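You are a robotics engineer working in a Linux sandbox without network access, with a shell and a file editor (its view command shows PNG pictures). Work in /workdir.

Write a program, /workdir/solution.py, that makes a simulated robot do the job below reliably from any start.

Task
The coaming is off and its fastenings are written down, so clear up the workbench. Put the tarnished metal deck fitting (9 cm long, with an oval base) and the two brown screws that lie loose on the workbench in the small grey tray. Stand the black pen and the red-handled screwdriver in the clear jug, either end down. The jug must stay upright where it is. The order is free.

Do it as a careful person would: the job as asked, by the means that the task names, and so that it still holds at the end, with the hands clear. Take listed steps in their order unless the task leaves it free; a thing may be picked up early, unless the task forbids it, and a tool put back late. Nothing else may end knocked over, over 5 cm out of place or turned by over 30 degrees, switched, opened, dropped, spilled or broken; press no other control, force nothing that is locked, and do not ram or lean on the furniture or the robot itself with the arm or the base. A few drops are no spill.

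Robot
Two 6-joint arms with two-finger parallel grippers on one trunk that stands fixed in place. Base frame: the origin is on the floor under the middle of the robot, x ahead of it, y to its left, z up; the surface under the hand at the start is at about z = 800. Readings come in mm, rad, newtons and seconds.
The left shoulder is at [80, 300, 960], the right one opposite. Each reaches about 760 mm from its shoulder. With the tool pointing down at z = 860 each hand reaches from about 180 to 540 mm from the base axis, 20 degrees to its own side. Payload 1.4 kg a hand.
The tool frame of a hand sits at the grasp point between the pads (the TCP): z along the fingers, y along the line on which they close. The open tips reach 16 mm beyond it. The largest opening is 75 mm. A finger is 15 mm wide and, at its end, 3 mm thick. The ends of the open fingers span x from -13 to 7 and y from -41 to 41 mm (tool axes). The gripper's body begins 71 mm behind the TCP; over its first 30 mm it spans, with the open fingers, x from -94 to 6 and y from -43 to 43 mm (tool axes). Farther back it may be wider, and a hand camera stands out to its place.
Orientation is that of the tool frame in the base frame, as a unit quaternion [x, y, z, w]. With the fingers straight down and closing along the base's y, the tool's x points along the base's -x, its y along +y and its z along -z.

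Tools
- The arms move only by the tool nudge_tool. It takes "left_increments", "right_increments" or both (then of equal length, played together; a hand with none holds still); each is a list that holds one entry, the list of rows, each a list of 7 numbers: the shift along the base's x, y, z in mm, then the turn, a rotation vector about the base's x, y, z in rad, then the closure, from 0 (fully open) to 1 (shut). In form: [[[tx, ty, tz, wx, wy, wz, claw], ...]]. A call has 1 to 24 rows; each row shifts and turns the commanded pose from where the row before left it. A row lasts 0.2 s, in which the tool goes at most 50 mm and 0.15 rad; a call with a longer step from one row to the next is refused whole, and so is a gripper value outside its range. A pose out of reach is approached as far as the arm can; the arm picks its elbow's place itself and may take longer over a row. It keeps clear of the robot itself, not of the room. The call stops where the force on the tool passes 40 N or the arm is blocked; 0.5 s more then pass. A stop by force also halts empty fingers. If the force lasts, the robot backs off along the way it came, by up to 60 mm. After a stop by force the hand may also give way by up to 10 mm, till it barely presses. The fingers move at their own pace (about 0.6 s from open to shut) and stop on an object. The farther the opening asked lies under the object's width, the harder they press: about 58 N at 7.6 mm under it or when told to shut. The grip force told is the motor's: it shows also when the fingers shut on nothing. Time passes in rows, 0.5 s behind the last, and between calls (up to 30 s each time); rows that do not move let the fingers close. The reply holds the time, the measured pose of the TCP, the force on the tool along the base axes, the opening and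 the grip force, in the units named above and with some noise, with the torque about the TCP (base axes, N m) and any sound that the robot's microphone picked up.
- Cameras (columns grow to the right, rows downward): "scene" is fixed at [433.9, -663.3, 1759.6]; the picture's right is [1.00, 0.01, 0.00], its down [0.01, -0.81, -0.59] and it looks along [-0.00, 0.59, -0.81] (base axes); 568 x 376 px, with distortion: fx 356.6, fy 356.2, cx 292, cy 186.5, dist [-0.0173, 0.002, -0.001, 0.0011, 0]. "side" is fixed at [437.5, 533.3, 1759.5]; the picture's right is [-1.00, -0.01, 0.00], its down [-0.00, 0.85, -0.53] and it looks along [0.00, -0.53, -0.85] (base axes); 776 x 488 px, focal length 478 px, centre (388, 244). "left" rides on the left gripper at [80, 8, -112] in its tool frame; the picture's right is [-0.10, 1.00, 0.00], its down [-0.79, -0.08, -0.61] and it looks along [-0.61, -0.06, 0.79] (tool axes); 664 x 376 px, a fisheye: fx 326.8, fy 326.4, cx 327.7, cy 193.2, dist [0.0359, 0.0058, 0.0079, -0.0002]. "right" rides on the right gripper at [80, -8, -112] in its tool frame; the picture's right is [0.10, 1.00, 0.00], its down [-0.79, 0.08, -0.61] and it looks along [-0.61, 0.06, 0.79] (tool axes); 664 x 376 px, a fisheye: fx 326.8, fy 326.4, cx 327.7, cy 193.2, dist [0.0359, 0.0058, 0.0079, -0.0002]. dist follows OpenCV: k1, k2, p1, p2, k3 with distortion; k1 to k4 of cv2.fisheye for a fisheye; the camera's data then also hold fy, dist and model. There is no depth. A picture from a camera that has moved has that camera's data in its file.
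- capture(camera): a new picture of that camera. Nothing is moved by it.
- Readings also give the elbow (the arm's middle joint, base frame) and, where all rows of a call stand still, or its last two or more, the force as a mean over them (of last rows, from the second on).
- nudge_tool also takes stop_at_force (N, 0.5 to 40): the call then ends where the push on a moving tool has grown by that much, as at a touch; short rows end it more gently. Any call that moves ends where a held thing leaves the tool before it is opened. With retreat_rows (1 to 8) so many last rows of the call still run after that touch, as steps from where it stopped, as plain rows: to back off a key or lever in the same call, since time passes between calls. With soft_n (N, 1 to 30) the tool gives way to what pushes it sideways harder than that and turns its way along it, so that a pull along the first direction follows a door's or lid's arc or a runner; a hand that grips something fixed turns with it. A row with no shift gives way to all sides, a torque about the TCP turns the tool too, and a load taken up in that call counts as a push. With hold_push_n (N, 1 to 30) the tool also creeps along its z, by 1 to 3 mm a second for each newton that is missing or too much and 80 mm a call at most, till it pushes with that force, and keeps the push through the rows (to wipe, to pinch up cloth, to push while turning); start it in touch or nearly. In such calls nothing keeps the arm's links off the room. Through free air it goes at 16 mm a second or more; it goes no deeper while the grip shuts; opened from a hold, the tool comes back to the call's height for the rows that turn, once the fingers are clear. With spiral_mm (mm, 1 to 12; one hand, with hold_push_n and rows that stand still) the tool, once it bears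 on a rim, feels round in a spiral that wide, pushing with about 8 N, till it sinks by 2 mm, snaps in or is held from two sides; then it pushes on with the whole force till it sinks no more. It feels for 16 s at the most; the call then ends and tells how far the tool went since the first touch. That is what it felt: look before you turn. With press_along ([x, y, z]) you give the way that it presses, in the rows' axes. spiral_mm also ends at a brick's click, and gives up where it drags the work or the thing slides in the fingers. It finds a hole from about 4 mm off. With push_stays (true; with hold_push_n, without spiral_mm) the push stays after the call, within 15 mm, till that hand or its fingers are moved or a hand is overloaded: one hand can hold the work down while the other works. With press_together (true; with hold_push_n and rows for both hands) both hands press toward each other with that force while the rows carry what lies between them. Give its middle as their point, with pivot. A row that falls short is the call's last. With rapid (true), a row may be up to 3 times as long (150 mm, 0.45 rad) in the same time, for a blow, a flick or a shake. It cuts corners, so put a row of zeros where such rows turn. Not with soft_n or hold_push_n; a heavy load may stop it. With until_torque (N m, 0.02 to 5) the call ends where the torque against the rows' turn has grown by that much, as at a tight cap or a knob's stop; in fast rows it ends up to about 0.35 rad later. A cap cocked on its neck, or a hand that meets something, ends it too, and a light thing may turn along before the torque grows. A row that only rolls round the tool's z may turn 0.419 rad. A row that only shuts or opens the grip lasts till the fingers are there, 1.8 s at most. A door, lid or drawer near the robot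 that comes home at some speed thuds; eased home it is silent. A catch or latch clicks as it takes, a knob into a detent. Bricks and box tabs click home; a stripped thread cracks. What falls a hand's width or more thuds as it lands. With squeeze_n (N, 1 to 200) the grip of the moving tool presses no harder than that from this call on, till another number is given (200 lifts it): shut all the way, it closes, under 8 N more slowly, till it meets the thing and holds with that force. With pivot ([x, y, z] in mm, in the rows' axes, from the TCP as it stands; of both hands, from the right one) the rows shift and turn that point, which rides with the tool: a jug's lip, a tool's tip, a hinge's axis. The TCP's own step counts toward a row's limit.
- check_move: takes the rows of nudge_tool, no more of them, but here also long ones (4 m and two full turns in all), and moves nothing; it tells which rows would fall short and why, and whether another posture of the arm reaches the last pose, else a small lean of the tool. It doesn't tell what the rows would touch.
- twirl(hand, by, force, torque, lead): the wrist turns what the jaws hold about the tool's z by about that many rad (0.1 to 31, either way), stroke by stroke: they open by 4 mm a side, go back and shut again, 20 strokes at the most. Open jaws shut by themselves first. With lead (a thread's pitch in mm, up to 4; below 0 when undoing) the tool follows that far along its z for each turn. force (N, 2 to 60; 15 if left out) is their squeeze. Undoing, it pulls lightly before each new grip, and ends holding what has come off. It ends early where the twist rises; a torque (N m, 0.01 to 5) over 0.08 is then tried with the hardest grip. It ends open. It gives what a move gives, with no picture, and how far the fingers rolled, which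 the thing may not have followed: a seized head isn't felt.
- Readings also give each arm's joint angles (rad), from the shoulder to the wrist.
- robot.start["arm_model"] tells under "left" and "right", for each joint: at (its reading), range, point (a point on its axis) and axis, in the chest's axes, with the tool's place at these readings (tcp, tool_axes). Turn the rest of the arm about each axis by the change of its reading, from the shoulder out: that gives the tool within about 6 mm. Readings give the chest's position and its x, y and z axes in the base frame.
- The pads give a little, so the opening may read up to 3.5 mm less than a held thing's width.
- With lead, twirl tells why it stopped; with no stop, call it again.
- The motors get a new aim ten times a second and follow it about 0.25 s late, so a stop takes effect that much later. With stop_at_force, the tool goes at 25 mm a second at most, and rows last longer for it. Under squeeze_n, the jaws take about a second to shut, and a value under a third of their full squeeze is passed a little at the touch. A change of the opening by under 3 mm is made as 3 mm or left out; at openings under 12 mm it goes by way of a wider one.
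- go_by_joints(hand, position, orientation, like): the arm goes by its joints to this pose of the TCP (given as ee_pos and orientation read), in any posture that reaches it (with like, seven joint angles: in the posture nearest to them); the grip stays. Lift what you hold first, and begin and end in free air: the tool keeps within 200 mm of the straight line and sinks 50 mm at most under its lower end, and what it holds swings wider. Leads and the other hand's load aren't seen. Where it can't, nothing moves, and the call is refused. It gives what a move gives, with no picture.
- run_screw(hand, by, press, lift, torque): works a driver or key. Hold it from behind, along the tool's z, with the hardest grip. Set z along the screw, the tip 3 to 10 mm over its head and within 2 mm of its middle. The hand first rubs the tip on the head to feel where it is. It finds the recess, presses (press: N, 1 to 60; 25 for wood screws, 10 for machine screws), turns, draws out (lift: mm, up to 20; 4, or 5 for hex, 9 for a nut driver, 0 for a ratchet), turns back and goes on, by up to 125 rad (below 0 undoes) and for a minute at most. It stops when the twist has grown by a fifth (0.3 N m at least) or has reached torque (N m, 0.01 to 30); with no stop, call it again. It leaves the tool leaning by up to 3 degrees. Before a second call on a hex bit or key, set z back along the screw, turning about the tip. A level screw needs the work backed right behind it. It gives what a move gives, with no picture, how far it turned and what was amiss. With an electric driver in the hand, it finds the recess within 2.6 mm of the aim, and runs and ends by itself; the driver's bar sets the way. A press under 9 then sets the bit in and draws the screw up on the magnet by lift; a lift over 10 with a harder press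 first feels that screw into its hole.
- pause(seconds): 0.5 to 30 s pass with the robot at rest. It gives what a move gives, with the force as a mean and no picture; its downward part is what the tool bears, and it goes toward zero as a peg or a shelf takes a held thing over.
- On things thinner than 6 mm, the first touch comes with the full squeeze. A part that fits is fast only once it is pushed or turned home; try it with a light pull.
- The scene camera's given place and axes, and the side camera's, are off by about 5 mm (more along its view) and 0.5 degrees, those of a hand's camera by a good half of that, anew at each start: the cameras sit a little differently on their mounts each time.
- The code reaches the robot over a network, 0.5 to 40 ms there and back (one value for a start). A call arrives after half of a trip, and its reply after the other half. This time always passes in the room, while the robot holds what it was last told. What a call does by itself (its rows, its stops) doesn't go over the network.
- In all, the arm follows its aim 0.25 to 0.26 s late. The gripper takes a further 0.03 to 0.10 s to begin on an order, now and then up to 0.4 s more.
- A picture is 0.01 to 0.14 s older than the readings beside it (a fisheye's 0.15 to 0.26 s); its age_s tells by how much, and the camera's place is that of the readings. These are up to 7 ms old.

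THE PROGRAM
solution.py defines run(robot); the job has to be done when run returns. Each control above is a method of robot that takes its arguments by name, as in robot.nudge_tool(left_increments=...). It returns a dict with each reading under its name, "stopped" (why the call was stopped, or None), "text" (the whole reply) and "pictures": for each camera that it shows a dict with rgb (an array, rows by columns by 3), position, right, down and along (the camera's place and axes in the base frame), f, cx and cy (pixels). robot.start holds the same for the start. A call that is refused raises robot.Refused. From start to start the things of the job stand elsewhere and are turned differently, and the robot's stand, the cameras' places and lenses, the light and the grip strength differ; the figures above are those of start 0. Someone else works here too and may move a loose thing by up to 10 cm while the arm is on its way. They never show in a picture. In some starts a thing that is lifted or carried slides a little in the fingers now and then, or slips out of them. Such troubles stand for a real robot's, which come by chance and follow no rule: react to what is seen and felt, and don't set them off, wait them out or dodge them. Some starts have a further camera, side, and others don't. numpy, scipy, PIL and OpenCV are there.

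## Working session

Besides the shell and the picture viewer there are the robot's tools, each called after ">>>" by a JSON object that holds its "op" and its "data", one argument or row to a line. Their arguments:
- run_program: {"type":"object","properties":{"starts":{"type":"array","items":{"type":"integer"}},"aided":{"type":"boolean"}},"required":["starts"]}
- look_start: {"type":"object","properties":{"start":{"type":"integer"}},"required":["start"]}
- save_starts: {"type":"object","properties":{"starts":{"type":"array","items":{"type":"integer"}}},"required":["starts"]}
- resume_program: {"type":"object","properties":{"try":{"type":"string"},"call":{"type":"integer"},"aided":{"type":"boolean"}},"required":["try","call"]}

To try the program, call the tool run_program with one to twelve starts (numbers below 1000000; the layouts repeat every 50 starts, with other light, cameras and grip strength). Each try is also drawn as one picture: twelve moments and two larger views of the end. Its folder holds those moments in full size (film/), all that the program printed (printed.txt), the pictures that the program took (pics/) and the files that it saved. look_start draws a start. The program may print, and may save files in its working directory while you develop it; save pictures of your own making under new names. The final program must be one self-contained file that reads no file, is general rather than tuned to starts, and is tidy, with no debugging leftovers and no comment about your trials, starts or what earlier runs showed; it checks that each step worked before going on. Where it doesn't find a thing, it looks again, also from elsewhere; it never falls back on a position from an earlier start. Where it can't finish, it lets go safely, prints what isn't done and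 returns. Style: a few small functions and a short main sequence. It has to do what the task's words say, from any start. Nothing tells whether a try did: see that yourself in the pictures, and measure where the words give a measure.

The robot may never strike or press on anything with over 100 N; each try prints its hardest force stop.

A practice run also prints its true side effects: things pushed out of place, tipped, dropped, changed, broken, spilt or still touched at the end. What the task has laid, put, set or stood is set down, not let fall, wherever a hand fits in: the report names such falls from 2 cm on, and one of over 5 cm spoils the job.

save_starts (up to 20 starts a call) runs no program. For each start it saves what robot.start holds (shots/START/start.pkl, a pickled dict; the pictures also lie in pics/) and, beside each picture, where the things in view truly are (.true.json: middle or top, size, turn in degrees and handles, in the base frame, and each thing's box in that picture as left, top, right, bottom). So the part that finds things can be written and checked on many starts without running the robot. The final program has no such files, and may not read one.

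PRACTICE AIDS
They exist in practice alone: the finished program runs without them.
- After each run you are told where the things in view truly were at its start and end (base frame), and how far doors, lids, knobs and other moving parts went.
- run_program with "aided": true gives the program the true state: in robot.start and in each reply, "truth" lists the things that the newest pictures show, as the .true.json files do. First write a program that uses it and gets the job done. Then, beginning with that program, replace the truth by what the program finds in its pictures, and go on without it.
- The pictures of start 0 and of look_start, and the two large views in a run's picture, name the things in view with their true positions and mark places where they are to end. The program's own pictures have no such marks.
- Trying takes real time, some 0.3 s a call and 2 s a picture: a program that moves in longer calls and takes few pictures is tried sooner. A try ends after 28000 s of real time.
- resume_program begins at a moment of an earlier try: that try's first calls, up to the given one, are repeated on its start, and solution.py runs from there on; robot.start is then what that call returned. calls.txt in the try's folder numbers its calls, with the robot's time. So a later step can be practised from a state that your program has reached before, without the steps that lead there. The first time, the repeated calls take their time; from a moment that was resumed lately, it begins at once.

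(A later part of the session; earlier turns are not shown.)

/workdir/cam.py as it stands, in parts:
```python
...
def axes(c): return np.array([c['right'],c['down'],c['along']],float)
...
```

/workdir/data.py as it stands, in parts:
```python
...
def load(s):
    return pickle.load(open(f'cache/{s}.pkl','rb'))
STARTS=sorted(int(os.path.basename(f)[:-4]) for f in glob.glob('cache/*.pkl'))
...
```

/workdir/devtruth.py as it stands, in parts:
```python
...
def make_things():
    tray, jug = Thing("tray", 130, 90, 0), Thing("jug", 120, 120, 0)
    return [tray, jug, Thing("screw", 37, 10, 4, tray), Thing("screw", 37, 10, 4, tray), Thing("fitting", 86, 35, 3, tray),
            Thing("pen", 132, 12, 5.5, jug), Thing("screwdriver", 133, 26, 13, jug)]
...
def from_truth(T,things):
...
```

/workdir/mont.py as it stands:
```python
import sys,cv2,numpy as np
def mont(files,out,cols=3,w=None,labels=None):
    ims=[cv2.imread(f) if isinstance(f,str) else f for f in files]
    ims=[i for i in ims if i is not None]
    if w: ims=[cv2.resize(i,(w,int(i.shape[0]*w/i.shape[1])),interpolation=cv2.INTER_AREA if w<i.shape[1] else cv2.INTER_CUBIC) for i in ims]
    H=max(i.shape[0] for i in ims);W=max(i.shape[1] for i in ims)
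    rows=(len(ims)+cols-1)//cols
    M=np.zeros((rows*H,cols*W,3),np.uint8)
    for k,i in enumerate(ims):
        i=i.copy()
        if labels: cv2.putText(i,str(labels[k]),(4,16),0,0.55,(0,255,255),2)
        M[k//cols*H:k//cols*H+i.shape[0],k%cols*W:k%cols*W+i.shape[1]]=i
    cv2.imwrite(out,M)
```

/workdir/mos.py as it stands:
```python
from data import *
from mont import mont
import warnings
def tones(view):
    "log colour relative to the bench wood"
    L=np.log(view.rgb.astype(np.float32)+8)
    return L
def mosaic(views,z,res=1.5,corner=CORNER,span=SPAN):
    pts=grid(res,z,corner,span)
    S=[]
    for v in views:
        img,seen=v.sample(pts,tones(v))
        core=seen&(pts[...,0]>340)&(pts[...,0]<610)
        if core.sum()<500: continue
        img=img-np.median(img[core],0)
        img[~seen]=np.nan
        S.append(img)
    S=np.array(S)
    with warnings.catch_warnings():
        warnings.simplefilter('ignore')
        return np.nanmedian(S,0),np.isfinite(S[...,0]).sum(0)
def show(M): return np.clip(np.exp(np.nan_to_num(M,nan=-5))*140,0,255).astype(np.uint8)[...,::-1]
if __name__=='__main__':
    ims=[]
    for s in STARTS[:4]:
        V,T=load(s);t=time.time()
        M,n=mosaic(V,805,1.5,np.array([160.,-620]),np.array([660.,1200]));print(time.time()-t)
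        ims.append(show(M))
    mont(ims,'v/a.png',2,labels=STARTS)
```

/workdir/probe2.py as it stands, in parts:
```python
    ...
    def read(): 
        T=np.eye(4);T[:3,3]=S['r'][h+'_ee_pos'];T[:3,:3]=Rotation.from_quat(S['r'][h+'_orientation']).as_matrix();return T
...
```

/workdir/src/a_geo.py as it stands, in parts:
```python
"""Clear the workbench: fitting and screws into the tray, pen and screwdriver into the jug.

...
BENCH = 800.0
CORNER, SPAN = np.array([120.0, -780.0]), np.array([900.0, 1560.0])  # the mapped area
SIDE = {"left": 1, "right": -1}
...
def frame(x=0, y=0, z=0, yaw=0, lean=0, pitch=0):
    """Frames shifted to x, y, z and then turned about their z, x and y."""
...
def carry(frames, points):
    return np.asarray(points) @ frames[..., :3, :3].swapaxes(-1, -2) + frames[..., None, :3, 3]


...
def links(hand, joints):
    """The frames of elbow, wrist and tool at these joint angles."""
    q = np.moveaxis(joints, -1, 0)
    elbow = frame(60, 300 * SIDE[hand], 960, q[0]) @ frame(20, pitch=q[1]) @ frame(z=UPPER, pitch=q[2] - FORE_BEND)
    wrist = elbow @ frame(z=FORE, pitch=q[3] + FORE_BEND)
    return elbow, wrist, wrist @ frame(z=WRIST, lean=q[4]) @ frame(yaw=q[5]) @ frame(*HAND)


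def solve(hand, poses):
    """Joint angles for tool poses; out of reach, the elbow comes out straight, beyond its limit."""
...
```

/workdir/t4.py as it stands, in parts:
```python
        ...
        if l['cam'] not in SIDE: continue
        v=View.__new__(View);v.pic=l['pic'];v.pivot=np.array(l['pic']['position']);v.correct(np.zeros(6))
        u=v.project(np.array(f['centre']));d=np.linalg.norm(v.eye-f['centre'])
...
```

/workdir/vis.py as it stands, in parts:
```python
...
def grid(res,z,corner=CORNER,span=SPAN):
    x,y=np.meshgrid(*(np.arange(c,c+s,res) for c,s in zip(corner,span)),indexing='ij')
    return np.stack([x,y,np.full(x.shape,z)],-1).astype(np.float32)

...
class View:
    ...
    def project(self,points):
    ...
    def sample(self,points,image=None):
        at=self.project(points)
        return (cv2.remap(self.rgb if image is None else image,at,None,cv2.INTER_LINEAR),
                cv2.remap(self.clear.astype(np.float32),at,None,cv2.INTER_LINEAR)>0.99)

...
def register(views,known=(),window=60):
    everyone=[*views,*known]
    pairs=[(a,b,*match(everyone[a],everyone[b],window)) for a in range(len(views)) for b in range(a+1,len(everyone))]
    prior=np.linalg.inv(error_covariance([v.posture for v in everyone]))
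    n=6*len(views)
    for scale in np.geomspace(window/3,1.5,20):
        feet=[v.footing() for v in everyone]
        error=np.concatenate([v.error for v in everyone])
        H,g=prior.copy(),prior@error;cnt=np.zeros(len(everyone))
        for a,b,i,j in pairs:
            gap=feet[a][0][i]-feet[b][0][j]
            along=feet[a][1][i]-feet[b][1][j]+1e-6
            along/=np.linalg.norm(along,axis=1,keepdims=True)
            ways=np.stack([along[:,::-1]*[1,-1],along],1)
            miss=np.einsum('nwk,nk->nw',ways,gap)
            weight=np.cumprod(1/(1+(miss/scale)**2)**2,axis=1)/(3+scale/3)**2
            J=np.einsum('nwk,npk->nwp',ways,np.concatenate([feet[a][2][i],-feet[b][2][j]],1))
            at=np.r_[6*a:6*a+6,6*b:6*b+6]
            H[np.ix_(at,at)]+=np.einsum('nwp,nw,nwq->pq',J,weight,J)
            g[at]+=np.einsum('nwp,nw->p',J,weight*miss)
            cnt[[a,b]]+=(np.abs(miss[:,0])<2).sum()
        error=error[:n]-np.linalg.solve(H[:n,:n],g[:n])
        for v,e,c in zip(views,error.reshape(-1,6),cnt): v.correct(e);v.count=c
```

View /workdir/v/a.png

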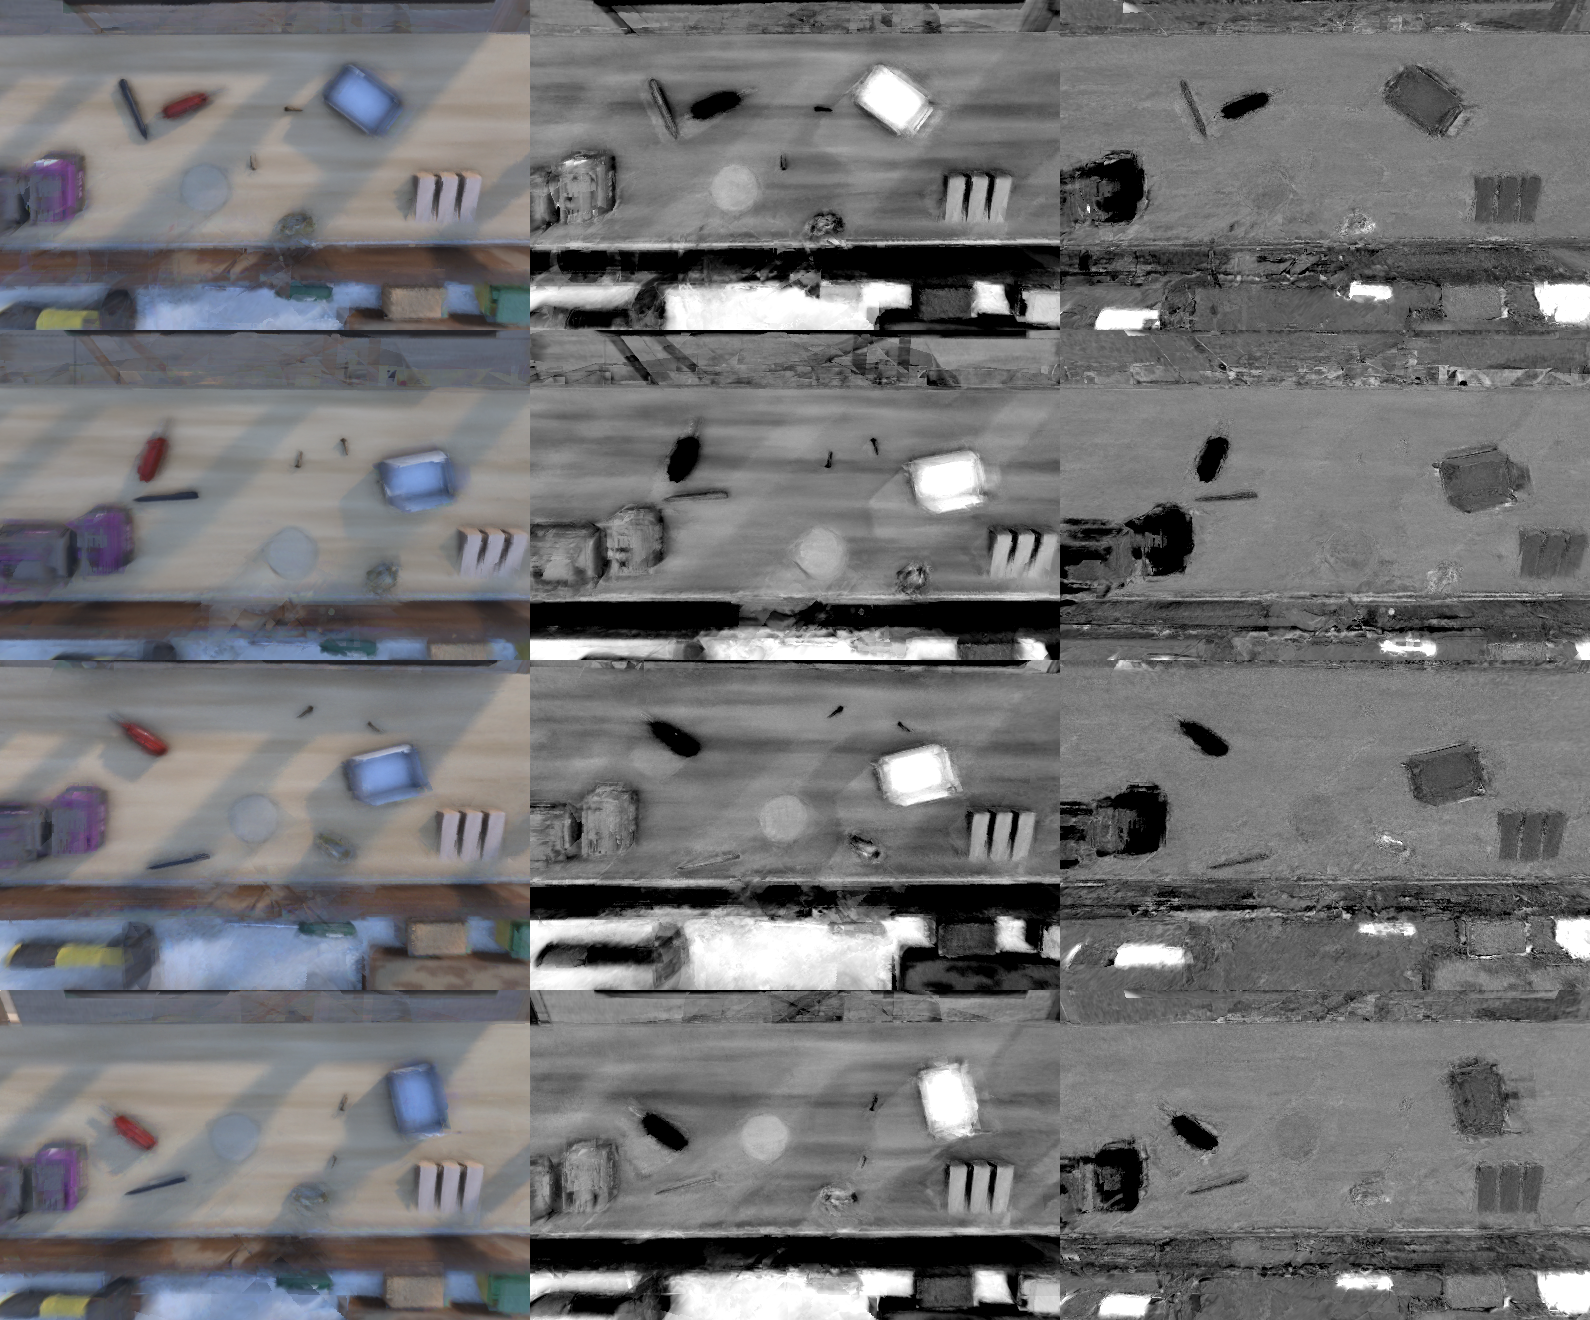

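```bash
cd /workdir; cat > t7.py <<'E'
from mos import *
rows=[]
def ridge(v):
    L=np.log(v.rgb.astype(np.float32).mean(-1)+8)
    return np.minimum(np.abs(cv2.GaussianBlur(L,(0,0),0.9)-cv2.medianBlur(L,5) if 0 else cv2.GaussianBlur(L,(0,0),0.9)-cv2.GaussianBlur(L,(0,0),2.5)),0.04)/0.04
for s in STARTS[:6]:
    V,T=load(s);t=[t for t in T if 'jug' in t['name']][0];a=np.radians(t['yaw']);d=np.array([np.cos(a),np.sin(a)]);c=np.array(t['centre'][:2])-20*d
    R=[ridge(v) for v in V]
    def fuse(P):
        S=[v.sample(P,r) for v,r in zip(V,R)];return sum(i*m for i,m in S)/(sum(m*1. for i,m in S)+.5)
    g=lambda a:cv2.cvtColor(np.clip(400*a,0,255).astype(np.uint8),cv2.COLOR_GRAY2BGR)
    for z in (944,915,880):
        im=g(fuse(grid(1.25,z,c-130,(260,260))));cv2.circle(im,tuple(((130+120*d)/1.25).astype(int)[::-1].tolist()),3,(0,255,0),-1);rows.append(im)
    r,z=np.meshgrid(np.arange(-130,130,1.25),np.arange(1010,750,-1.25));rows.append(g(fuse(np.stack([c[0]+r*d[0],c[1]+r*d[1],z],-1).astype(np.float32))))
    best=sorted(V[:10],key=lambda v:np.linalg.norm(v.project(np.r_[c,880])-[332,120]))[:3]
    for v in best:
        u=v.project(np.r_[c,880]);k=int(326*130/np.linalg.norm(v.eye-np.r_[c,880]));rows.append(cv2.resize(cv2.getRectSubPix(v.rgb,(2*k,2*k),tuple(map(float,u)))[...,::-1],(208,208),interpolation=cv2.INTER_AREA))
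mont(rows,'v/a.png',7)
E
python3 t7.py
```

```text
(no output)
```

View /workdir/v/a.png

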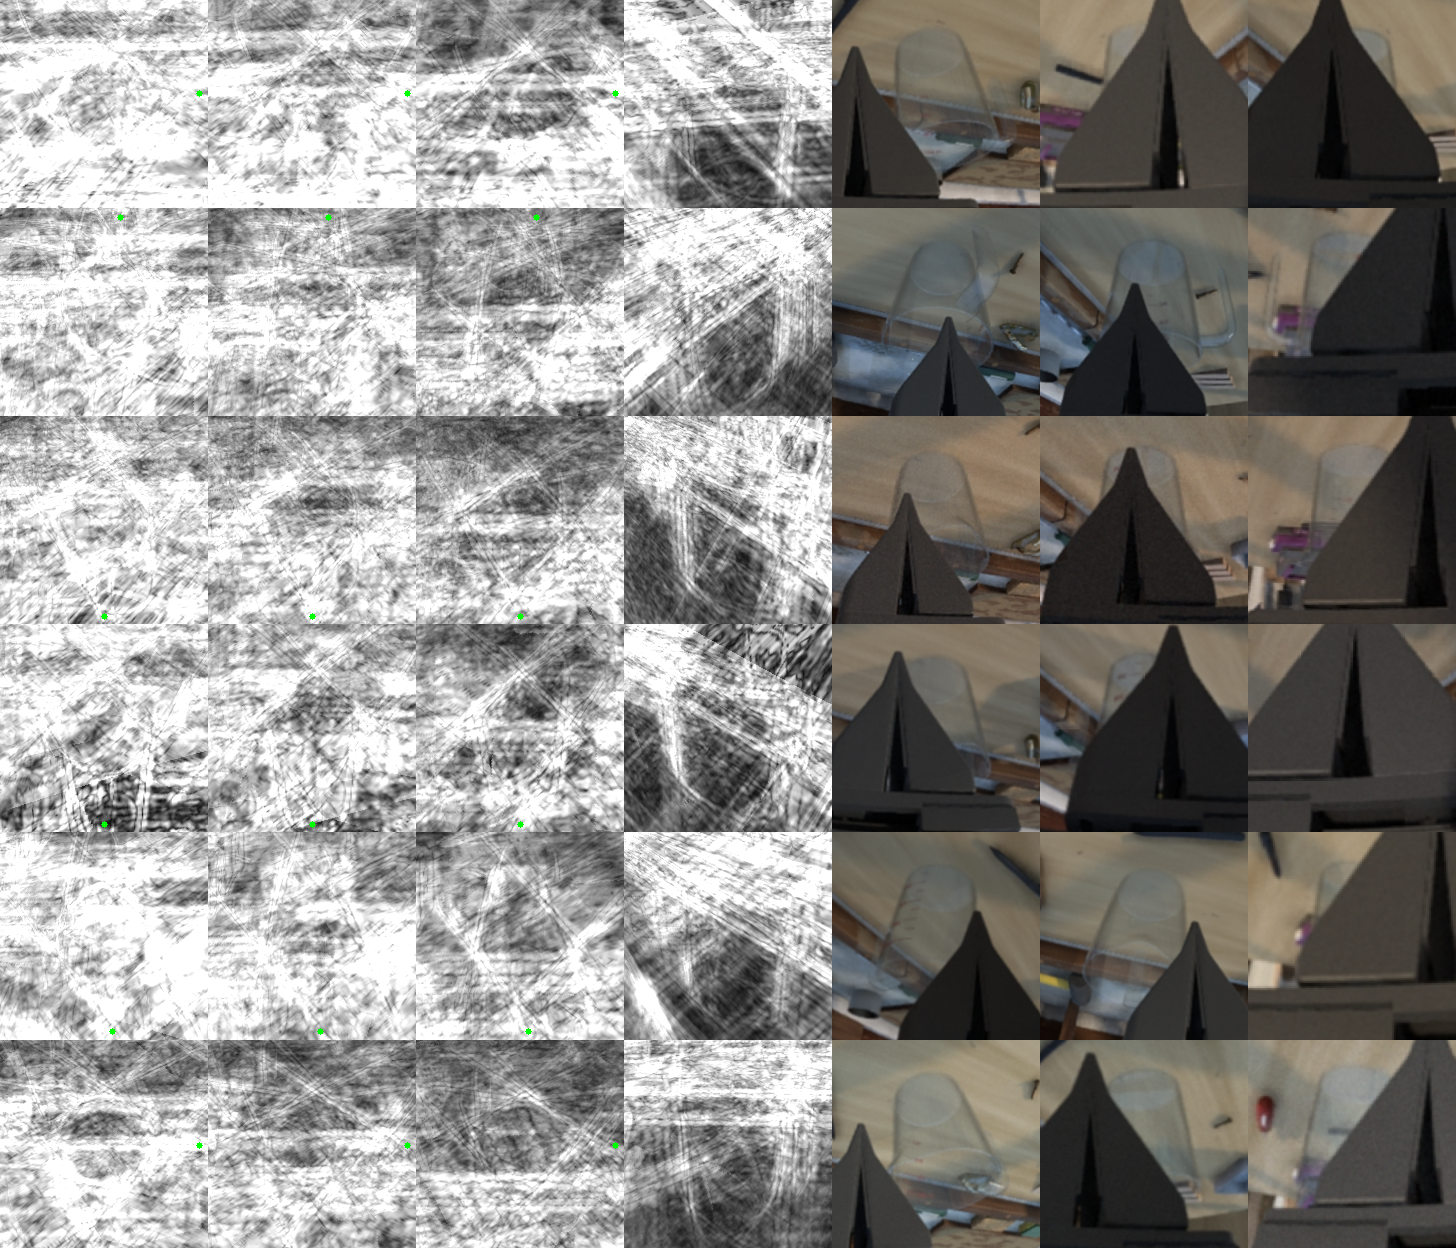

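```bash
cd /workdir; cat > t8.py <<'E'
from mos import *
from scipy import ndimage
rows=[]
D=[]
for s in STARTS:
    V,T=load(s);t=[t for t in T if 'jug' in t['name']][0];a=np.radians(t['yaw']);d=np.array([np.cos(a),np.sin(a)]);c=np.array(t['centre'][:2])-20*d
    F=[]
    for v in V:
        L=np.log(v.rgb.astype(np.float32)+8);F.append(np.dstack([L.mean(-1),L[...,2]-L[...,0]+.5*L.mean(-1)]))
    # base disc
    M,n=mosaic(V,804,1,c-80,(160,160));M=np.nan_to_num(M);pale=M[...,2]-M[...,0]+.5*M.mean(-1)
    y,x=np.mgrid[-56:57,-56:57];r=np.hypot(x,y);k=((r>34)&(r<45))*1.-((r>47)&(r<56));k[k>0]/=k[k>0].sum();k[k<0]/=-k[k<0].sum()
    S=cv2.filter2D(pale,-1,k);ij=np.unravel_index(S.argmax(),S.shape);c2=c-80+ij
    D.append((s,V,F,c2,a));print(s,(c2-c).round(1),S.max().round(2))
for R in (94,98,102,106):
  for name in ('abs','pale'):
    out=[]
    for s,V,F,c,a in D:
        th,z=np.meshgrid(np.radians(np.arange(0,360,1.)),np.arange(845,925,2.));tot=0;w=0
        for v,f in zip(V,F):
            P=np.stack([c[0]+R*np.cos(th),c[1]+R*np.sin(th),z],-1);ray=P-v.eye;side=np.stack([-ray[...,1],ray[...,0],0*z],-1);side/=np.linalg.norm(side,axis=-1,keepdims=True)
            im=[v.sample((P+o*side).astype(np.float32),f) for o in (-13,-3,3,13)];seen=np.all([m for i,m in im],0)
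            l,m,rr=im[0][0],(im[1][0]+im[2][0])/2,im[3][0]
            e=np.clip(np.minimum(m-l,m-rr)[...,1],-.05,.05) if name=='pale' else np.clip(m-(l+rr)/2,-.05,.05)[...,1]
            tot=tot+(e*seen).sum(0);w=w+seen.sum(0)
        sc=ndimage.gaussian_filter1d(tot/(w+80),2,mode='wrap');b=sc.argmax();err=(b-np.degrees(a)+180)%360-180
        far=np.abs((np.arange(360)-b+180)%360-180)>25
        out.append('%4d/%.0f'%(err,1000*(sc.max()-sc[far].max())))
    print(R,name,' '.join(out))
E
python3 t8.py
```

```text
50 [-3.  2.] 0.09
52 [-10.   1.] 0.09
53 [ 1. -1.] 0.09
54 [ 1. -2.] 0.1
56 [ 6. -1.] 0.09
58 [-4. -1.] 0.08
61 [-5. -1.] 0.09
62 [-7.  1.] 0.07
63 [ 2. -3.] 0.09
64 [-2. -1.] 0.07
66 [2. 1.] 0.07
69 [-4.  7.] 0.11
94 abs    0/9   -2/13    4/3    2/3    1/5   32/0   -2/6  -79/0    1/3    5/6    4/6   -3/11
94 pale    1/7   -1/7   80/1    1/2   81/1   -2/3   -2/2  -61/0    2/1   53/0    4/1   -3/16
98 abs   -1/12   -1/7    2/2    1/8    0/5   31/2   -4/3   -3/3    1/6    4/7    1/1   -2/11
98 pale    0/5    0/4   81/1    1/3   83/0   -2/3   -4/0   -3/1    1/5    4/4 -102/1   -1/15
102 abs   -2/15 -166/1   -2/4    0/11   -1/1   30/2   -5/1   -2/1    0/3    4/6   -2/0    0/6
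102 pale   -1/2  -54/3  -17/1    0/6   21/1    0/1 -104/0  118/1    0/1    2/5 -101/1    1/7
106 abs   -3/7  162/0   -4/3   -1/7   20/0   30/1  -71/1  116/1  -23/2    6/2   17/3    2/1
106 pale  -94/8  104/0   16/1    1/4   21/3  132/0  148/1  155/1  -21/3  -19/4   29/0    3/3
```

```bash
cd /workdir; cat > src/b_view.py <<'E'


# ---------------------------------------------------------------- pictures

def grid(cell, z, corner=CORNER, span=SPAN):
    x, y = np.meshgrid(*(np.arange(c, c + s, cell) for c, s in zip(corner, span)), indexing="ij")
    return np.stack([x, y, np.full(x.shape, z)], -1).astype(np.float32)


def ramp(value, zero, one):
    return np.clip((value - zero) / (one - zero), 0, 1)


class View:
    """A picture and its camera's place, set right by an error: a turn about the pivot, and a shift."""

    def __init__(self, picture, hand=None, joints=None, opening=0, error=np.zeros(6)):
        self.picture, self.hand, self.joints = picture, hand, joints
        self.clear = np.ones(picture["rgb"].shape[:2], np.float32)
        self.pivot = links(hand, joints)[2][:3, 3] if hand else np.array(picture["position"], float)
        if hand:
            self.correct(np.zeros(6))
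            self.hide_gripper(links(hand, joints)[2], opening / 2)
        self.correct(error)
        self.find_marks()
        self.find_cues()

    def correct(self, error):
        turn = Rotation.from_rotvec(error[:3]).as_matrix()
        self.error = error
        self.axes = np.array([self.picture[axis] for axis in ("right", "down", "along")]) @ turn.T
        self.eye = self.pivot + turn @ (self.picture["position"] - self.pivot) + error[3:]

    def project(self, points):
        lens, k = self.picture, self.picture.get("dist", np.zeros(5))
        x, y, z = np.moveaxis((points - self.eye) @ self.axes.T, -1, 0)
        if lens.get("model") == "fisheye":
            r = np.hypot(x, y) + 1e-9
            angle = np.minimum(np.arctan2(r, z), 1.6)
            x, y = [x, y] * (angle * np.polyval([*k[3::-1], 1], angle**2) / r)
        else:
            x, y = np.clip([x, y] / np.maximum(z, 1), -1.5, 1.5)
            r2 = x * x + y * y
            radial = np.polyval([k[4], k[1], k[0], 1], r2) + 2 * k[2] * y + 2 * k[3] * x
            x, y = x * radial + k[3] * r2, y * radial + k[2] * r2
        return np.stack([lens["f"] * x + lens["cx"], lens.get("fy", lens["f"]) * y + lens["cy"]], -1).astype(np.float32)

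    def hide_gripper(self, pose, gap):
        finger = (7, 17, 3), (-7, 17, 3), (7, -5, 7), (7, -52, 21), (-60, -40, 3), (7, -71, 21)
        parts = [[(x, side * y, z) for x, z, back in finger for y in (gap, gap + back)] for side in (1, -1)]
        for part in [*parts, list(product((7, -94), (-45, -20, 0, 20, 45), (-50, -71)))]:
            cv2.fillConvexPoly(self.clear, cv2.convexHull(self.project(carry(pose, part)).round().astype(np.int32)), 0)
        self.clear = cv2.erode(self.clear, np.ones((15, 15)))

    def sample(self, image, points):
        """The image's values at these points in the room, and which of them are in sight."""
        pixels = self.project(points)
        return cv2.remap(image, pixels, None, cv2.INTER_LINEAR), cv2.remap(self.clear, pixels, None, cv2.INTER_LINEAR) > 0.99

    def find_marks(self):
        """Marks on the bench top, seen as from straight above: their rays and their looks."""
        grey, seen = self.sample(cv2.cvtColor(self.picture["rgb"], cv2.COLOR_RGB2GRAY), grid(1.5, BENCH))
        shade, seen = np.log(grey + np.float32(15)), seen.astype(np.uint8)
        mean = cv2.GaussianBlur(shade * seen, (0, 0), 20) / (cv2.GaussianBlur(np.float32(seen), (0, 0), 20) + 1e-6)
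        flat = np.clip(128 + 160.0 * seen * (shade - mean), 0, 255).astype(np.uint8)
        sift = cv2.SIFT_create(1500, contrastThreshold=0.012)
        marks = list({mark.pt: mark for mark in sift.detect(flat, cv2.erode(seen, np.ones((13, 13))))}.values())
        for mark in marks:
            mark.angle = 0
        marks, self.looks = sift.compute(flat, marks)
        spots = np.reshape([(*(CORNER + 1.5 * np.flip(mark.pt)), BENCH) for mark in marks], (-1, 3))
        self.rays = (spots - self.eye) @ self.axes.T

    def find_cues(self):
        """Images of how a pixel's colour differs from the bench's wood, in sun or shade."""
        tones = np.log(cv2.GaussianBlur(self.picture["rgb"].astype(np.float32), (0, 0), 0.7) + 8)
        wood, seen = self.sample(tones, grid(6, BENCH, (330, -500), (290, 1000)))
        red, green, blue = np.moveaxis(tones - (np.median(wood[seen], 0) if seen.any() else 0), -1, 0)
        light = (red + green + blue) / 3
        pale, olive = blue - red + light / 2, green - (red + blue) / 2
        self.cues = {
            "pale": np.clip(3 * pale, -0.5, 1), "blue": ramp(pale, 0.15, 0.4), "red": ramp(red - green, 0.3, 0.7),
            "black": ramp(light, -0.35, -0.8) * ramp(blue - red, -0.1, 0.15),
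            "brown": ramp(pale, -0.12, -0.45) * ramp(red - green, 0.6, 0.4),
            "odd": ramp(np.sqrt((pale / 0.2)**2 + (olive / 0.045)**2 + ramp(light, -0.3, -0.9)**2 * 9), 0.6, 1.4)}

    def footing(self):
        """Where the marks lie on the bench, their rays' slopes, and how the error moves them."""
        rays = self.rays @ self.axes
        slope = rays[:, :2] / -rays[:, 2:]
        spots = self.eye[:2] + slope * (self.eye[2] - BENCH)
        lever = np.c_[spots, np.full(len(spots), BENCH)] - self.pivot
        moves = np.concatenate([np.cross(np.eye(3), lever[:, None]), np.tile(np.eye(3), (len(spots), 1, 1))], 1)
        return spots, slope, moves[..., :2] + moves[..., 2:] * slope[:, None]


def error_link(first, second):
    """Covariance of a hand's errors in two sets of postures: offsets in its joints, and a part that drifts."""
    def offsets(q):
        arm = frame(yaw=q[:, 0])[:, :3, :3]
        wrist = (frame(yaw=q[:, 0], pitch=q[:, 1:4].sum(1)) @ frame(lean=q[:, 4]))[:, :3, :3]
        modes = np.zeros((len(q), 6, 7))
        modes[:, :3, :4] = np.stack([arm[..., 2], arm[..., 1], wrist[..., 0], wrist[..., 2]], -1) * [0.014, 0.04, 0.03, 0.045]
        modes[:, 3:, 4:] = 2.5 * arm
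        return modes.reshape(-1, 7)
    drift = np.kron(np.exp(-2 * cdist(first, second, "sqeuclidean")), np.diag(np.repeat([0.01, 2.5], 3)**2))
    return offsets(first) @ offsets(second).T + drift


def error_covariance(views):
    covariance = block_diag(*[np.diag(np.repeat([0.006, 1.0] if view.hand else [0.007, 4.0], 3)**2) for view in views])
    for hand in {view.hand for view in views} - {None}:
        own = np.repeat([view.hand == hand for view in views], 6)
        joints = np.array([view.joints for view in views if view.hand == hand])
        covariance[np.ix_(own, own)] += error_link(joints, joints)
    return covariance


def match(a, b, window):
    if min(len(a.rays), len(b.rays)) < 2:
        return np.zeros((2, 0), int)
    unlike = np.sqrt(np.abs((a.looks**2).sum(1)[:, None] + (b.looks**2).sum(1) - 2 * a.looks @ b.looks.T))
    unlike[cdist(a.footing()[0], b.footing()[0]) > window] = 600
    i, j = np.arange(len(unlike)), unlike.argmin(1)
    best, second = np.partition(unlike, 1, axis=1)[:, :2].T
    good = (unlike.argmin(0)[j] == i) & (best < 0.75 * second) & (best < 280)
    return i[good], j[good]


def register(views, known=(), window=60):
    """Set the views' errors so that their marks meet on the bench, and meet those of the known views."""
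    every, n = [*views, *known], 6 * len(views)
    pairs = [(a, b, *match(every[a], every[b], window)) for a in range(len(views)) for b in range(a + 1, len(every))]
    prior = np.linalg.inv(error_covariance(every))
    for scale in np.geomspace(window / 3, 1.5, 20):
        spots, slopes, moves = zip(*[view.footing() for view in every])
        errors = np.concatenate([view.error for view in every])
        normal, gradient = prior.copy(), prior @ errors
        for a, b, i, j in pairs:
            # A mark above the bench misses only along the parallax, so the miss across it is weighed first.
            parallax = slopes[a][i] - slopes[b][j] + 1e-6
            parallax /= np.linalg.norm(parallax, axis=1, keepdims=True)
            ways = np.stack([parallax[:, ::-1] * [1, -1], parallax], 1)
            miss = np.einsum("nwk,nk->nw", ways, spots[a][i] - spots[b][j])
            weight = np.cumprod(1 / (1 + (miss / scale)**2)**2, axis=1) / (3 + scale / 3)**2
            effect = np.einsum("nwk,npk->nwp", ways, np.concatenate([moves[a][i], -moves[b][j]], 1))
            both = np.r_[6 * a:6 * a + 6, 6 * b:6 * b + 6]
            normal[np.ix_(both, both)] += np.einsum("nwp,nw,nwq->pq", effect, weight, effect)
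            gradient[both] += np.einsum("nwp,nw->p", effect, weight * miss)
        for view, error in zip(views, (errors[:n] - np.linalg.solve(normal[:n, :n], gradient[:n])).reshape(-1, 6)):
            view.correct(error)
E
cat > dev.py <<'E'
import sys,time,pickle,glob,os
for _f in ('src/a_geo.py','src/b_view.py','src/c_find.py','src/d_plan.py','devtruth.py'):
    if os.path.exists(_f): exec(compile(open(_f).read(),_f,'exec'))
from mont import mont
np.set_printoptions(suppress=True,precision=2,linewidth=200)
def read_pose(r,h):
    T=np.eye(4);T[:3,3]=r[h+'_ee_pos'];T[:3,:3]=Rotation.from_quat(r[h+'_orientation']).as_matrix();return T
def view_of(l,error=np.zeros(6)):
    h=l['cam']
    return View(l['pic'],h,solve(h,read_pose(l['read'],h)),l['read'][h+'_gripper_width'],error) if h in SIDE else View(l['pic'],error=error)
def light_view(pic,hand,joints,opening,error):
    v=View.__new__(View);fm=View.find_marks;View.find_marks=lambda s:None
    try: v.__init__(pic,hand,joints,opening,error)
    finally: View.find_marks=fm
    return v
def load2(s):
    D,T=pickle.load(open(f'cache2/{s}.pkl','rb'));return [light_view(*d) for d in D],T
def starts2(): return sorted(int(os.path.basename(f)[:-4]) for f in glob.glob('cache2/*.pkl'))
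E
cat > t9.py <<'E'
from dev import *
os.makedirs('cache2',exist_ok=True)
for f in sys.argv[1:]:
    L=pickle.load(open(f+'/log.pkl','rb'));t=time.time()
    V=[view_of(l) for l in L[2:]];register(V,window=160)
    for v in V: v.find_marks()
    register(V);T={}
    for l in L:
        for t_ in l['truth'] or []: T[(t_['name'],tuple(t_['centre']))]=t_
    s=f.split('start')[-1]
    pickle.dump(([(v.picture,v.hand,v.joints,0,v.error) for v in V],list(T.values())),open(f'cache2/{s}.pkl','wb'))
    import data;O,_=data.load(s)
    print(s,'%.0fs'%(time.time()-t),np.abs(np.array([v.error-o.error for v,o in zip(V,O)])).max(0)*[57,57,57,1,1,1],flush=True)
E
export OMP_NUM_THREADS=1 OPENBLAS_NUM_THREADS=1; python3 t9.py runs/007_start5* > o1.txt 2>&1 & python3 t9.py runs/007_start6* >o2.txt 2>&1; wait; cat o1.txt o2.txt
cat > t10.py <<'E'
from dev import *
rows=[]
for s in (52,61,63,69):
    V,T=load2(s);P=grid(2,805,(160,-560),(660,1060))
    for c in ('odd','brown','black'):
        S=[v.sample(v.cues[c],P) for v in V];M=sum(i*m for i,m in S)/(sum(m*1. for i,m in S)+.2)
        rows.append(cv2.cvtColor(np.clip(255*M,0,255).astype(np.uint8),cv2.COLOR_GRAY2BGR))
mont(rows,'v/a.png',3)
E
python3 t10.py
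```

```text
50 11s [0.16 0.27 0.1  0.99 0.85 1.74]
52 11s [0.35 0.46 0.42 1.95 2.45 1.58]
53 12s [0.12 0.09 0.06 0.48 0.53 1.33]
54 13s [0.14 0.11 0.07 0.68 0.99 1.08]
56 11s [0.19 0.17 0.1  0.41 0.74 1.35]
58 12s [0.18 0.14 0.13 0.87 0.76 1.34]
61 10s [0.18 0.45 0.12 0.94 1.44 0.84]
62 10s [0.17 0.08 0.09 0.8  0.6  0.67]
63 12s [0.08 0.15 0.1  0.73 0.68 0.86]
64 11s [0.04 0.1  0.06 0.57 0.46 0.84]
66 12s [0.2  0.17 0.12 0.77 0.31 1.03]
69 14s [0.15 0.1  0.15 0.94 1.1  0.68]
```

View /workdir/v/a.png

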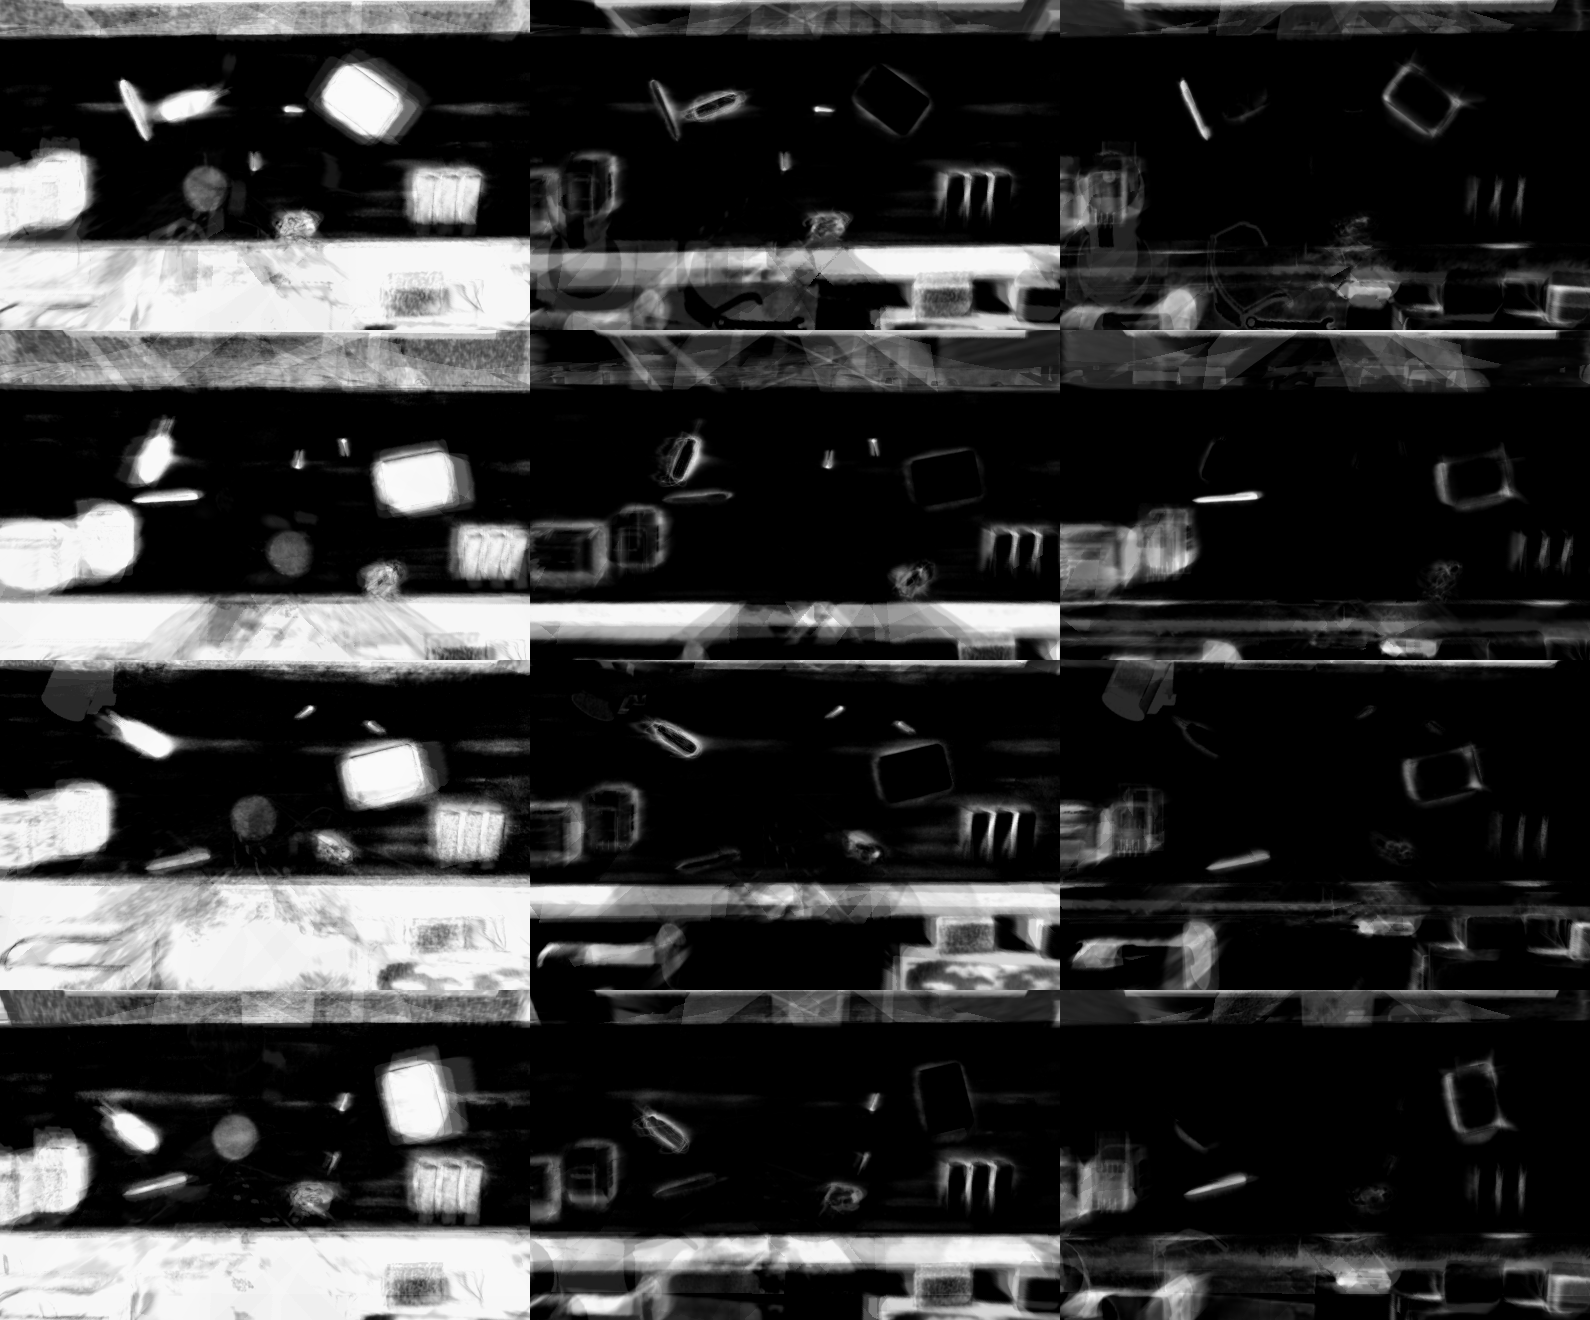

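```bash
cd /workdir; cat > src/c_find.py <<'E'


# ---------------------------------------------------------------- finding things

def mosaic(views, cue, points):
    samples = [view.sample(view.cues[cue], points) for view in views]
    return sum(values * seen for values, seen in samples) / (sum(np.float32(seen) for _, seen in samples) + 0.01)


def oval(x, y, length, width):
    return np.hypot(np.maximum(np.abs(x) - (length - width) / 2, 0), y) - width / 2


def edge_distance(thing, x, y):
    """How far points, in the thing's own axes, lie outside its footprint."""
    if thing.kind == "tray":
        return np.maximum(np.abs(x) - thing.length / 2, np.abs(y) - thing.width / 2)
    return oval(x, y, thing.length, thing.width)


def band(distance, inner, outer):
    weights = ramp(distance, inner - 1, inner + 1) * ramp(distance, outer + 1, outer - 1)
    return weights / weights.sum()


def pattern(thing, x, y):
    """What the thing looks like: weights for cues, each on a level above the bench."""
    edge = edge_distance(thing, x, y)
    if thing.kind == "tray":
        return [("blue", 16, band(edge, -20, 0) - band(edge, 2, 18))]
    if thing.kind == "jug":
        return [("pale", 4, 2 * (band(edge, -28, -15) - band(edge, -13, -4))), ("odd", 4, -0.7 * band(edge, -8, 4))]
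    if thing.kind == "screwdriver":
        handle, shaft = oval(x + 21, y, 91, 25), oval(x - 46, y, 38, 6)
        return [("red", 13, band(handle, -13, 0) - band(handle, 1, 10)), ("pale", 13, 0.4 * (band(shaft, -4, 0) - band(shaft, 3, 8)))]
    if thing.kind == "pen":
        edge = edge + np.interp(x, [-25, -15, 35, 66], [0, 1, 1.5, 4])
        return [("black", 6, band(edge, -8, 0) - band(edge, 1, 7)), ("odd", 6, -0.4 * band(edge, 8, 18))]
    if thing.kind == "fitting":
        return [("odd", 4, 0.8 * band(edge, -18, 0) - 0.5 * band(edge, 1, 10) - 0.5 * band(edge, 15, 35)),
                ("odd", 32, 0.2 * band(oval(x, y, 56, 26), -14, 0))]
    return [("brown", 4, band(edge, -6, -1) - band(edge, 2, 7)), ("odd", 4, -0.4 * band(edge, 8, 16))]


def best_match(thing, views, points, cell, yaws, handicap):
    """The pose on this grid of points at which the thing's pattern fits the views best, and how well."""
    half = cell * int((thing.length / 2 + 36) / cell)
    spots = grid(cell, 0, (-half, -half), (2 * half + cell / 2,) * 2)
    images = [mosaic(views, cue, points + np.float32([0, 0, level])) for cue, level, _ in pattern(thing, *spots.T[:2])]
    found = []
    for yaw in yaws:
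        layers = pattern(thing, *np.moveaxis(carry(frame(yaw=-yaw), spots), -1, 0)[:2])
        score = sum(cv2.filter2D(image, -1, layer[2], borderType=cv2.BORDER_CONSTANT) for image, layer in zip(images, layers))
        best = np.unravel_index(np.argmax(score - handicap), score.shape)
        found.append(((score - handicap)[best], frame(*points[best][:2], BENCH + thing.level, yaw)))
    return max(found, key=lambda entry: entry[0])


def gaps_to(things, points):
    """Distance of points on the bench from the nearest of the things."""
    gaps = np.full(points.shape[:-1], np.inf)
    for thing in things:
        x, y, _ = np.moveaxis(carry(np.linalg.inv(frame(*thing.pose[:3, 3], heading(thing.pose))), points), -1, 0)
        gaps = np.minimum(gaps, edge_distance(thing, x, y))
    return gaps


def heading(pose):
    return np.arctan2(pose[1, 0], pose[0, 0])


def locate(thing, views, others, corner, span):
    """The thing's best pose within this area, apart from the other things, and its score."""
    turn = {"jug": 0.1, "pen": 2 * np.pi, "screwdriver": 2 * np.pi}.get(thing.kind, np.pi)
    step = 0.1 if thing.kind == "pen" else 0.2
    points = grid(2, BENCH, corner, span)
    _, pose = best_match(thing, views, points, 2, np.arange(0, turn, step), 2 * (gaps_to(others, points) < 10))
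    reach = thing.length / 2 + 46
    points = grid(1, BENCH, pose[:2, 3] - reach, (2 * reach, 2 * reach))
    yaws = heading(pose) + np.linspace(-step, step, 9)
    return best_match(thing, views, points, 1, yaws, 2 * (np.linalg.norm(points - pose[:3, 3], axis=-1) > 18))


def handle_direction(jug, views):
    """Where round the jug an upright pale bar stands, the same in all views."""
    turns, z = np.meshgrid(np.radians(np.arange(360)), BENCH + np.arange(45, 125, 2))
    points = np.stack([jug.pose[0, 3] + 97 * np.cos(turns), jug.pose[1, 3] + 97 * np.sin(turns), z], -1)
    total, count = 0, 80
    for view in views:
        across = np.cross([0, 0, 1], points - view.eye)
        across /= np.linalg.norm(across, axis=-1, keepdims=True)
        pale, seen = zip(*[view.sample(view.cues["pale"], points + step * across) for step in (-13, -3, 3, 13)])
        bar = np.clip(pale[1] + pale[2] - pale[0] - pale[3], -0.3, 0.3)
        total, count = total + (bar * np.all(seen, 0)).sum(0), count + np.all(seen, 0).sum(0)
    return np.radians(ndimage.gaussian_filter1d(total / count, 3, mode="wrap").argmax())


def bench_extent(odd):
    """The x of the bench's near and far edges, from the map of what isn't wood."""
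    rows, _ = ndimage.label(np.median(odd[:, 200:-200], 1) < 0.3)
    x = CORNER[0] + 2 * np.flatnonzero(rows == np.bincount(rows)[1:].argmax() + 1)
    return x[0], x[-1]
E
cat > t11.py <<'E'
from dev import *
for s in (map(int,sys.argv[1:]) if sys.argv[1:] else starts2()):
    V,T=load2(s);true=make_things();from_truth(T,true);things=make_things();t0=time.time()
    odd=mosaic(V,'odd',grid(2,BENCH));x0,x1=bench_extent(odd);found=[];out=[]
    for i in (0,6,1,5,4,2,3):
        th=things[i];sc,th.pose=locate(th,V,found,(x0,-560),(x1-x0,1120));found.append(th)
        if th.kind=='jug': th.pose=frame(*th.pose[:3,3],handle_direction(th,V))
        tr=min([t for t in true if t.kind==th.kind],key=lambda t:np.linalg.norm(t.pose[:2,3]-th.pose[:2,3]))
        per=360 if th.kind in('jug','pen','screwdriver') else 180
        out.append([th.kind[:1]+th.kind[-1],sc,0,*(th.pose[:2,3]-tr.pose[:2,3]),(np.degrees(heading(th.pose)-heading(tr.pose))+per/2)%per-per/2])
    t1=time.time()-t0
    for o,th in zip(out,found): o[2]=locate(th,V,found,(x0,-560),(x1-x0,1120))[0]
    print(s,'%.0fs'%t1,int(x0),int(x1-x0),' '.join('%s %.2f/%.2f(%.0f,%.0f,%.0f)'%tuple(o) for o in out),flush=True)
E
export OMP_NUM_THREADS=1 OPENBLAS_NUM_THREADS=1; python3 t11.py 50 52 53 54 56 58 > o1.txt 2>&1 & python3 t11.py 61 62 63 64 66 69 >o2.txt 2>&1; wait; cat o1.txt o2.txt
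```

```text
50 6s 274 422 ty 0.63/0.32(0,12,-3) sr 0.75/0.50(-6,-2,0) jg 0.52/0.39(-4,3,-1) pn 0.31/0.18(-8,-3,-1) fg 0.09/0.47(-7,-748,-30) sw 0.57/0.21(-2,2,2) sw 0.37/0.21(-4,4,1)
52 4s 386 252 ty 0.09/0.11(49,11,33) sr 0.23/0.04(174,-248,-112) jg 0.54/0.21(-9,2,-1) pn 0.22/0.12(46,23,3) fg 0.12/0.36(-30,-576,-83) sw 0.41/-0.03(-2,2,-2) sw 0.02/-0.03(-92,-150,-76)
53 5s 276 418 ty 0.57/0.21(2,4,-3) sr 0.85/0.39(-4,-0,-0) jg 0.58/0.30(1,-1,2) pn 0.25/-0.00(-6,0,1) fg 0.17/0.45(-26,-668,33) sw 0.64/0.23(-6,-0,-2) sw 0.63/0.23(-2,0,-2)
54 5s 322 424 ty 0.52/0.19(-6,4,-5) sr 0.89/0.39(-4,2,1) jg 0.62/0.26(0,-1,0) pn 0.22/-0.32(-2,2,178) fg 0.43/0.07(-9,-7,-3) sw 0.58/0.19(-4,-4,0) sw 0.40/0.19(-8,-0,-1)
56 5s 328 420 ty 0.52/0.24(-2,2,-1) sr 0.85/0.34(-2,-2,-1) jg 0.51/0.29(5,-1,134) pn 0.61/0.34(-1,1,-0) fg 0.41/0.05(-5,-1,-0) sw 0.57/-0.03(-0,4,-1) sw 0.54/-0.03(-4,-2,1)
58 6s 272 422 ty 0.64/0.27(-3,3,1) sr 0.77/0.38(-6,-2,2) jg 0.55/0.33(-6,-0,30) pn 0.39/0.24(-9,-6,-0) fg 0.10/0.19(-34,-677,89) sw 0.61/-0.03(-8,-6,-1) sw 0.54/-0.03(-10,-6,4)
61 6s 276 418 ty 0.56/0.22(4,1,-1) sr 0.93/0.37(-2,-2,-1) jg 0.54/0.23(-3,1,-6) pn 0.62/0.37(-4,-2,1) fg 0.21/0.12(-83,-759,44) sw 0.50/-0.01(-4,-4,0) sw 0.46/-0.01(0,-2,1)
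62 5s 222 420 ty 0.58/0.20(-5,4,0) sr 0.93/0.36(-4,-2,1) jg 0.47/0.28(-6,3,-79) pn 0.32/0.18(0,-9,-180) fg 0.17/0.20(5,-678,-69) sw 0.37/0.25(-12,-4,-4) sw 0.36/0.25(-4,-2,2)
63 5s 180 416 ty 0.60/0.25(-1,4,-1) sr 0.88/0.32(-6,0,2) jg 0.61/0.27(1,-2,113) pn 0.27/0.14(-5,-5,0) fg 0.21/0.14(-68,-672,-54) sw 0.57/0.35(-6,4,-3) sw 0.47/0.35(-4,-4,0)
64 5s 224 420 ty 0.64/0.26(-5,5,-2) sr 0.85/0.38(-6,0,0) jg 0.49/0.35(-0,0,3) pn 0.32/0.18(-5,-1,1) fg 0.11/0.21(114,-580,-52) sw 0.43/0.31(-6,-0,-1) sw 0.39/0.31(-4,0,-1)
66 5s 276 420 ty 0.64/0.27(0,4,1) sr 1.02/0.40(-0,-0,0) jg 0.49/0.35(2,1,2) pn 0.29/-0.06(-5,0,-0) fg 0.15/0.48(81,-711,84) sw 0.64/0.21(-0,-2,-0) sw 0.60/0.21(-2,-4,2)
69 5s 226 412 ty 0.50/0.18(-5,9,-4) sr 0.82/0.36(-4,4,1) jg 0.67/0.25(-4,8,-2) pn 0.33/0.17(-6,1,0) fg 0.14/0.19(3,-607,-71) sw 0.50/0.22(-4,-0,2) sw 0.29/0.22(-14,6,2)
```

```bash
cd /workdir; cat > t12.py <<'E'
from dev import *
ims=[]
for s in (61,69,62,52):
    V,T=load2(s);true=make_things();from_truth(T,true)
    for th in (true[2],true[5]):
        k=40 if th.kind=='screw' else 80
        P=grid(k/60,BENCH+th.level,th.pose[:2,3]-k,(2*k,2*k))
        for v in V:
            im,seen=v.sample(v.picture['rgb'],P);im=np.ascontiguousarray((im*seen[...,None])[:120,:120,::-1]);cv2.drawMarker(im,(60,60),(0,255,0),0,7);ims.append(im)
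mont(ims,'v/a.png',12)
E
python3 t12.py
```

```text
(no output)
```

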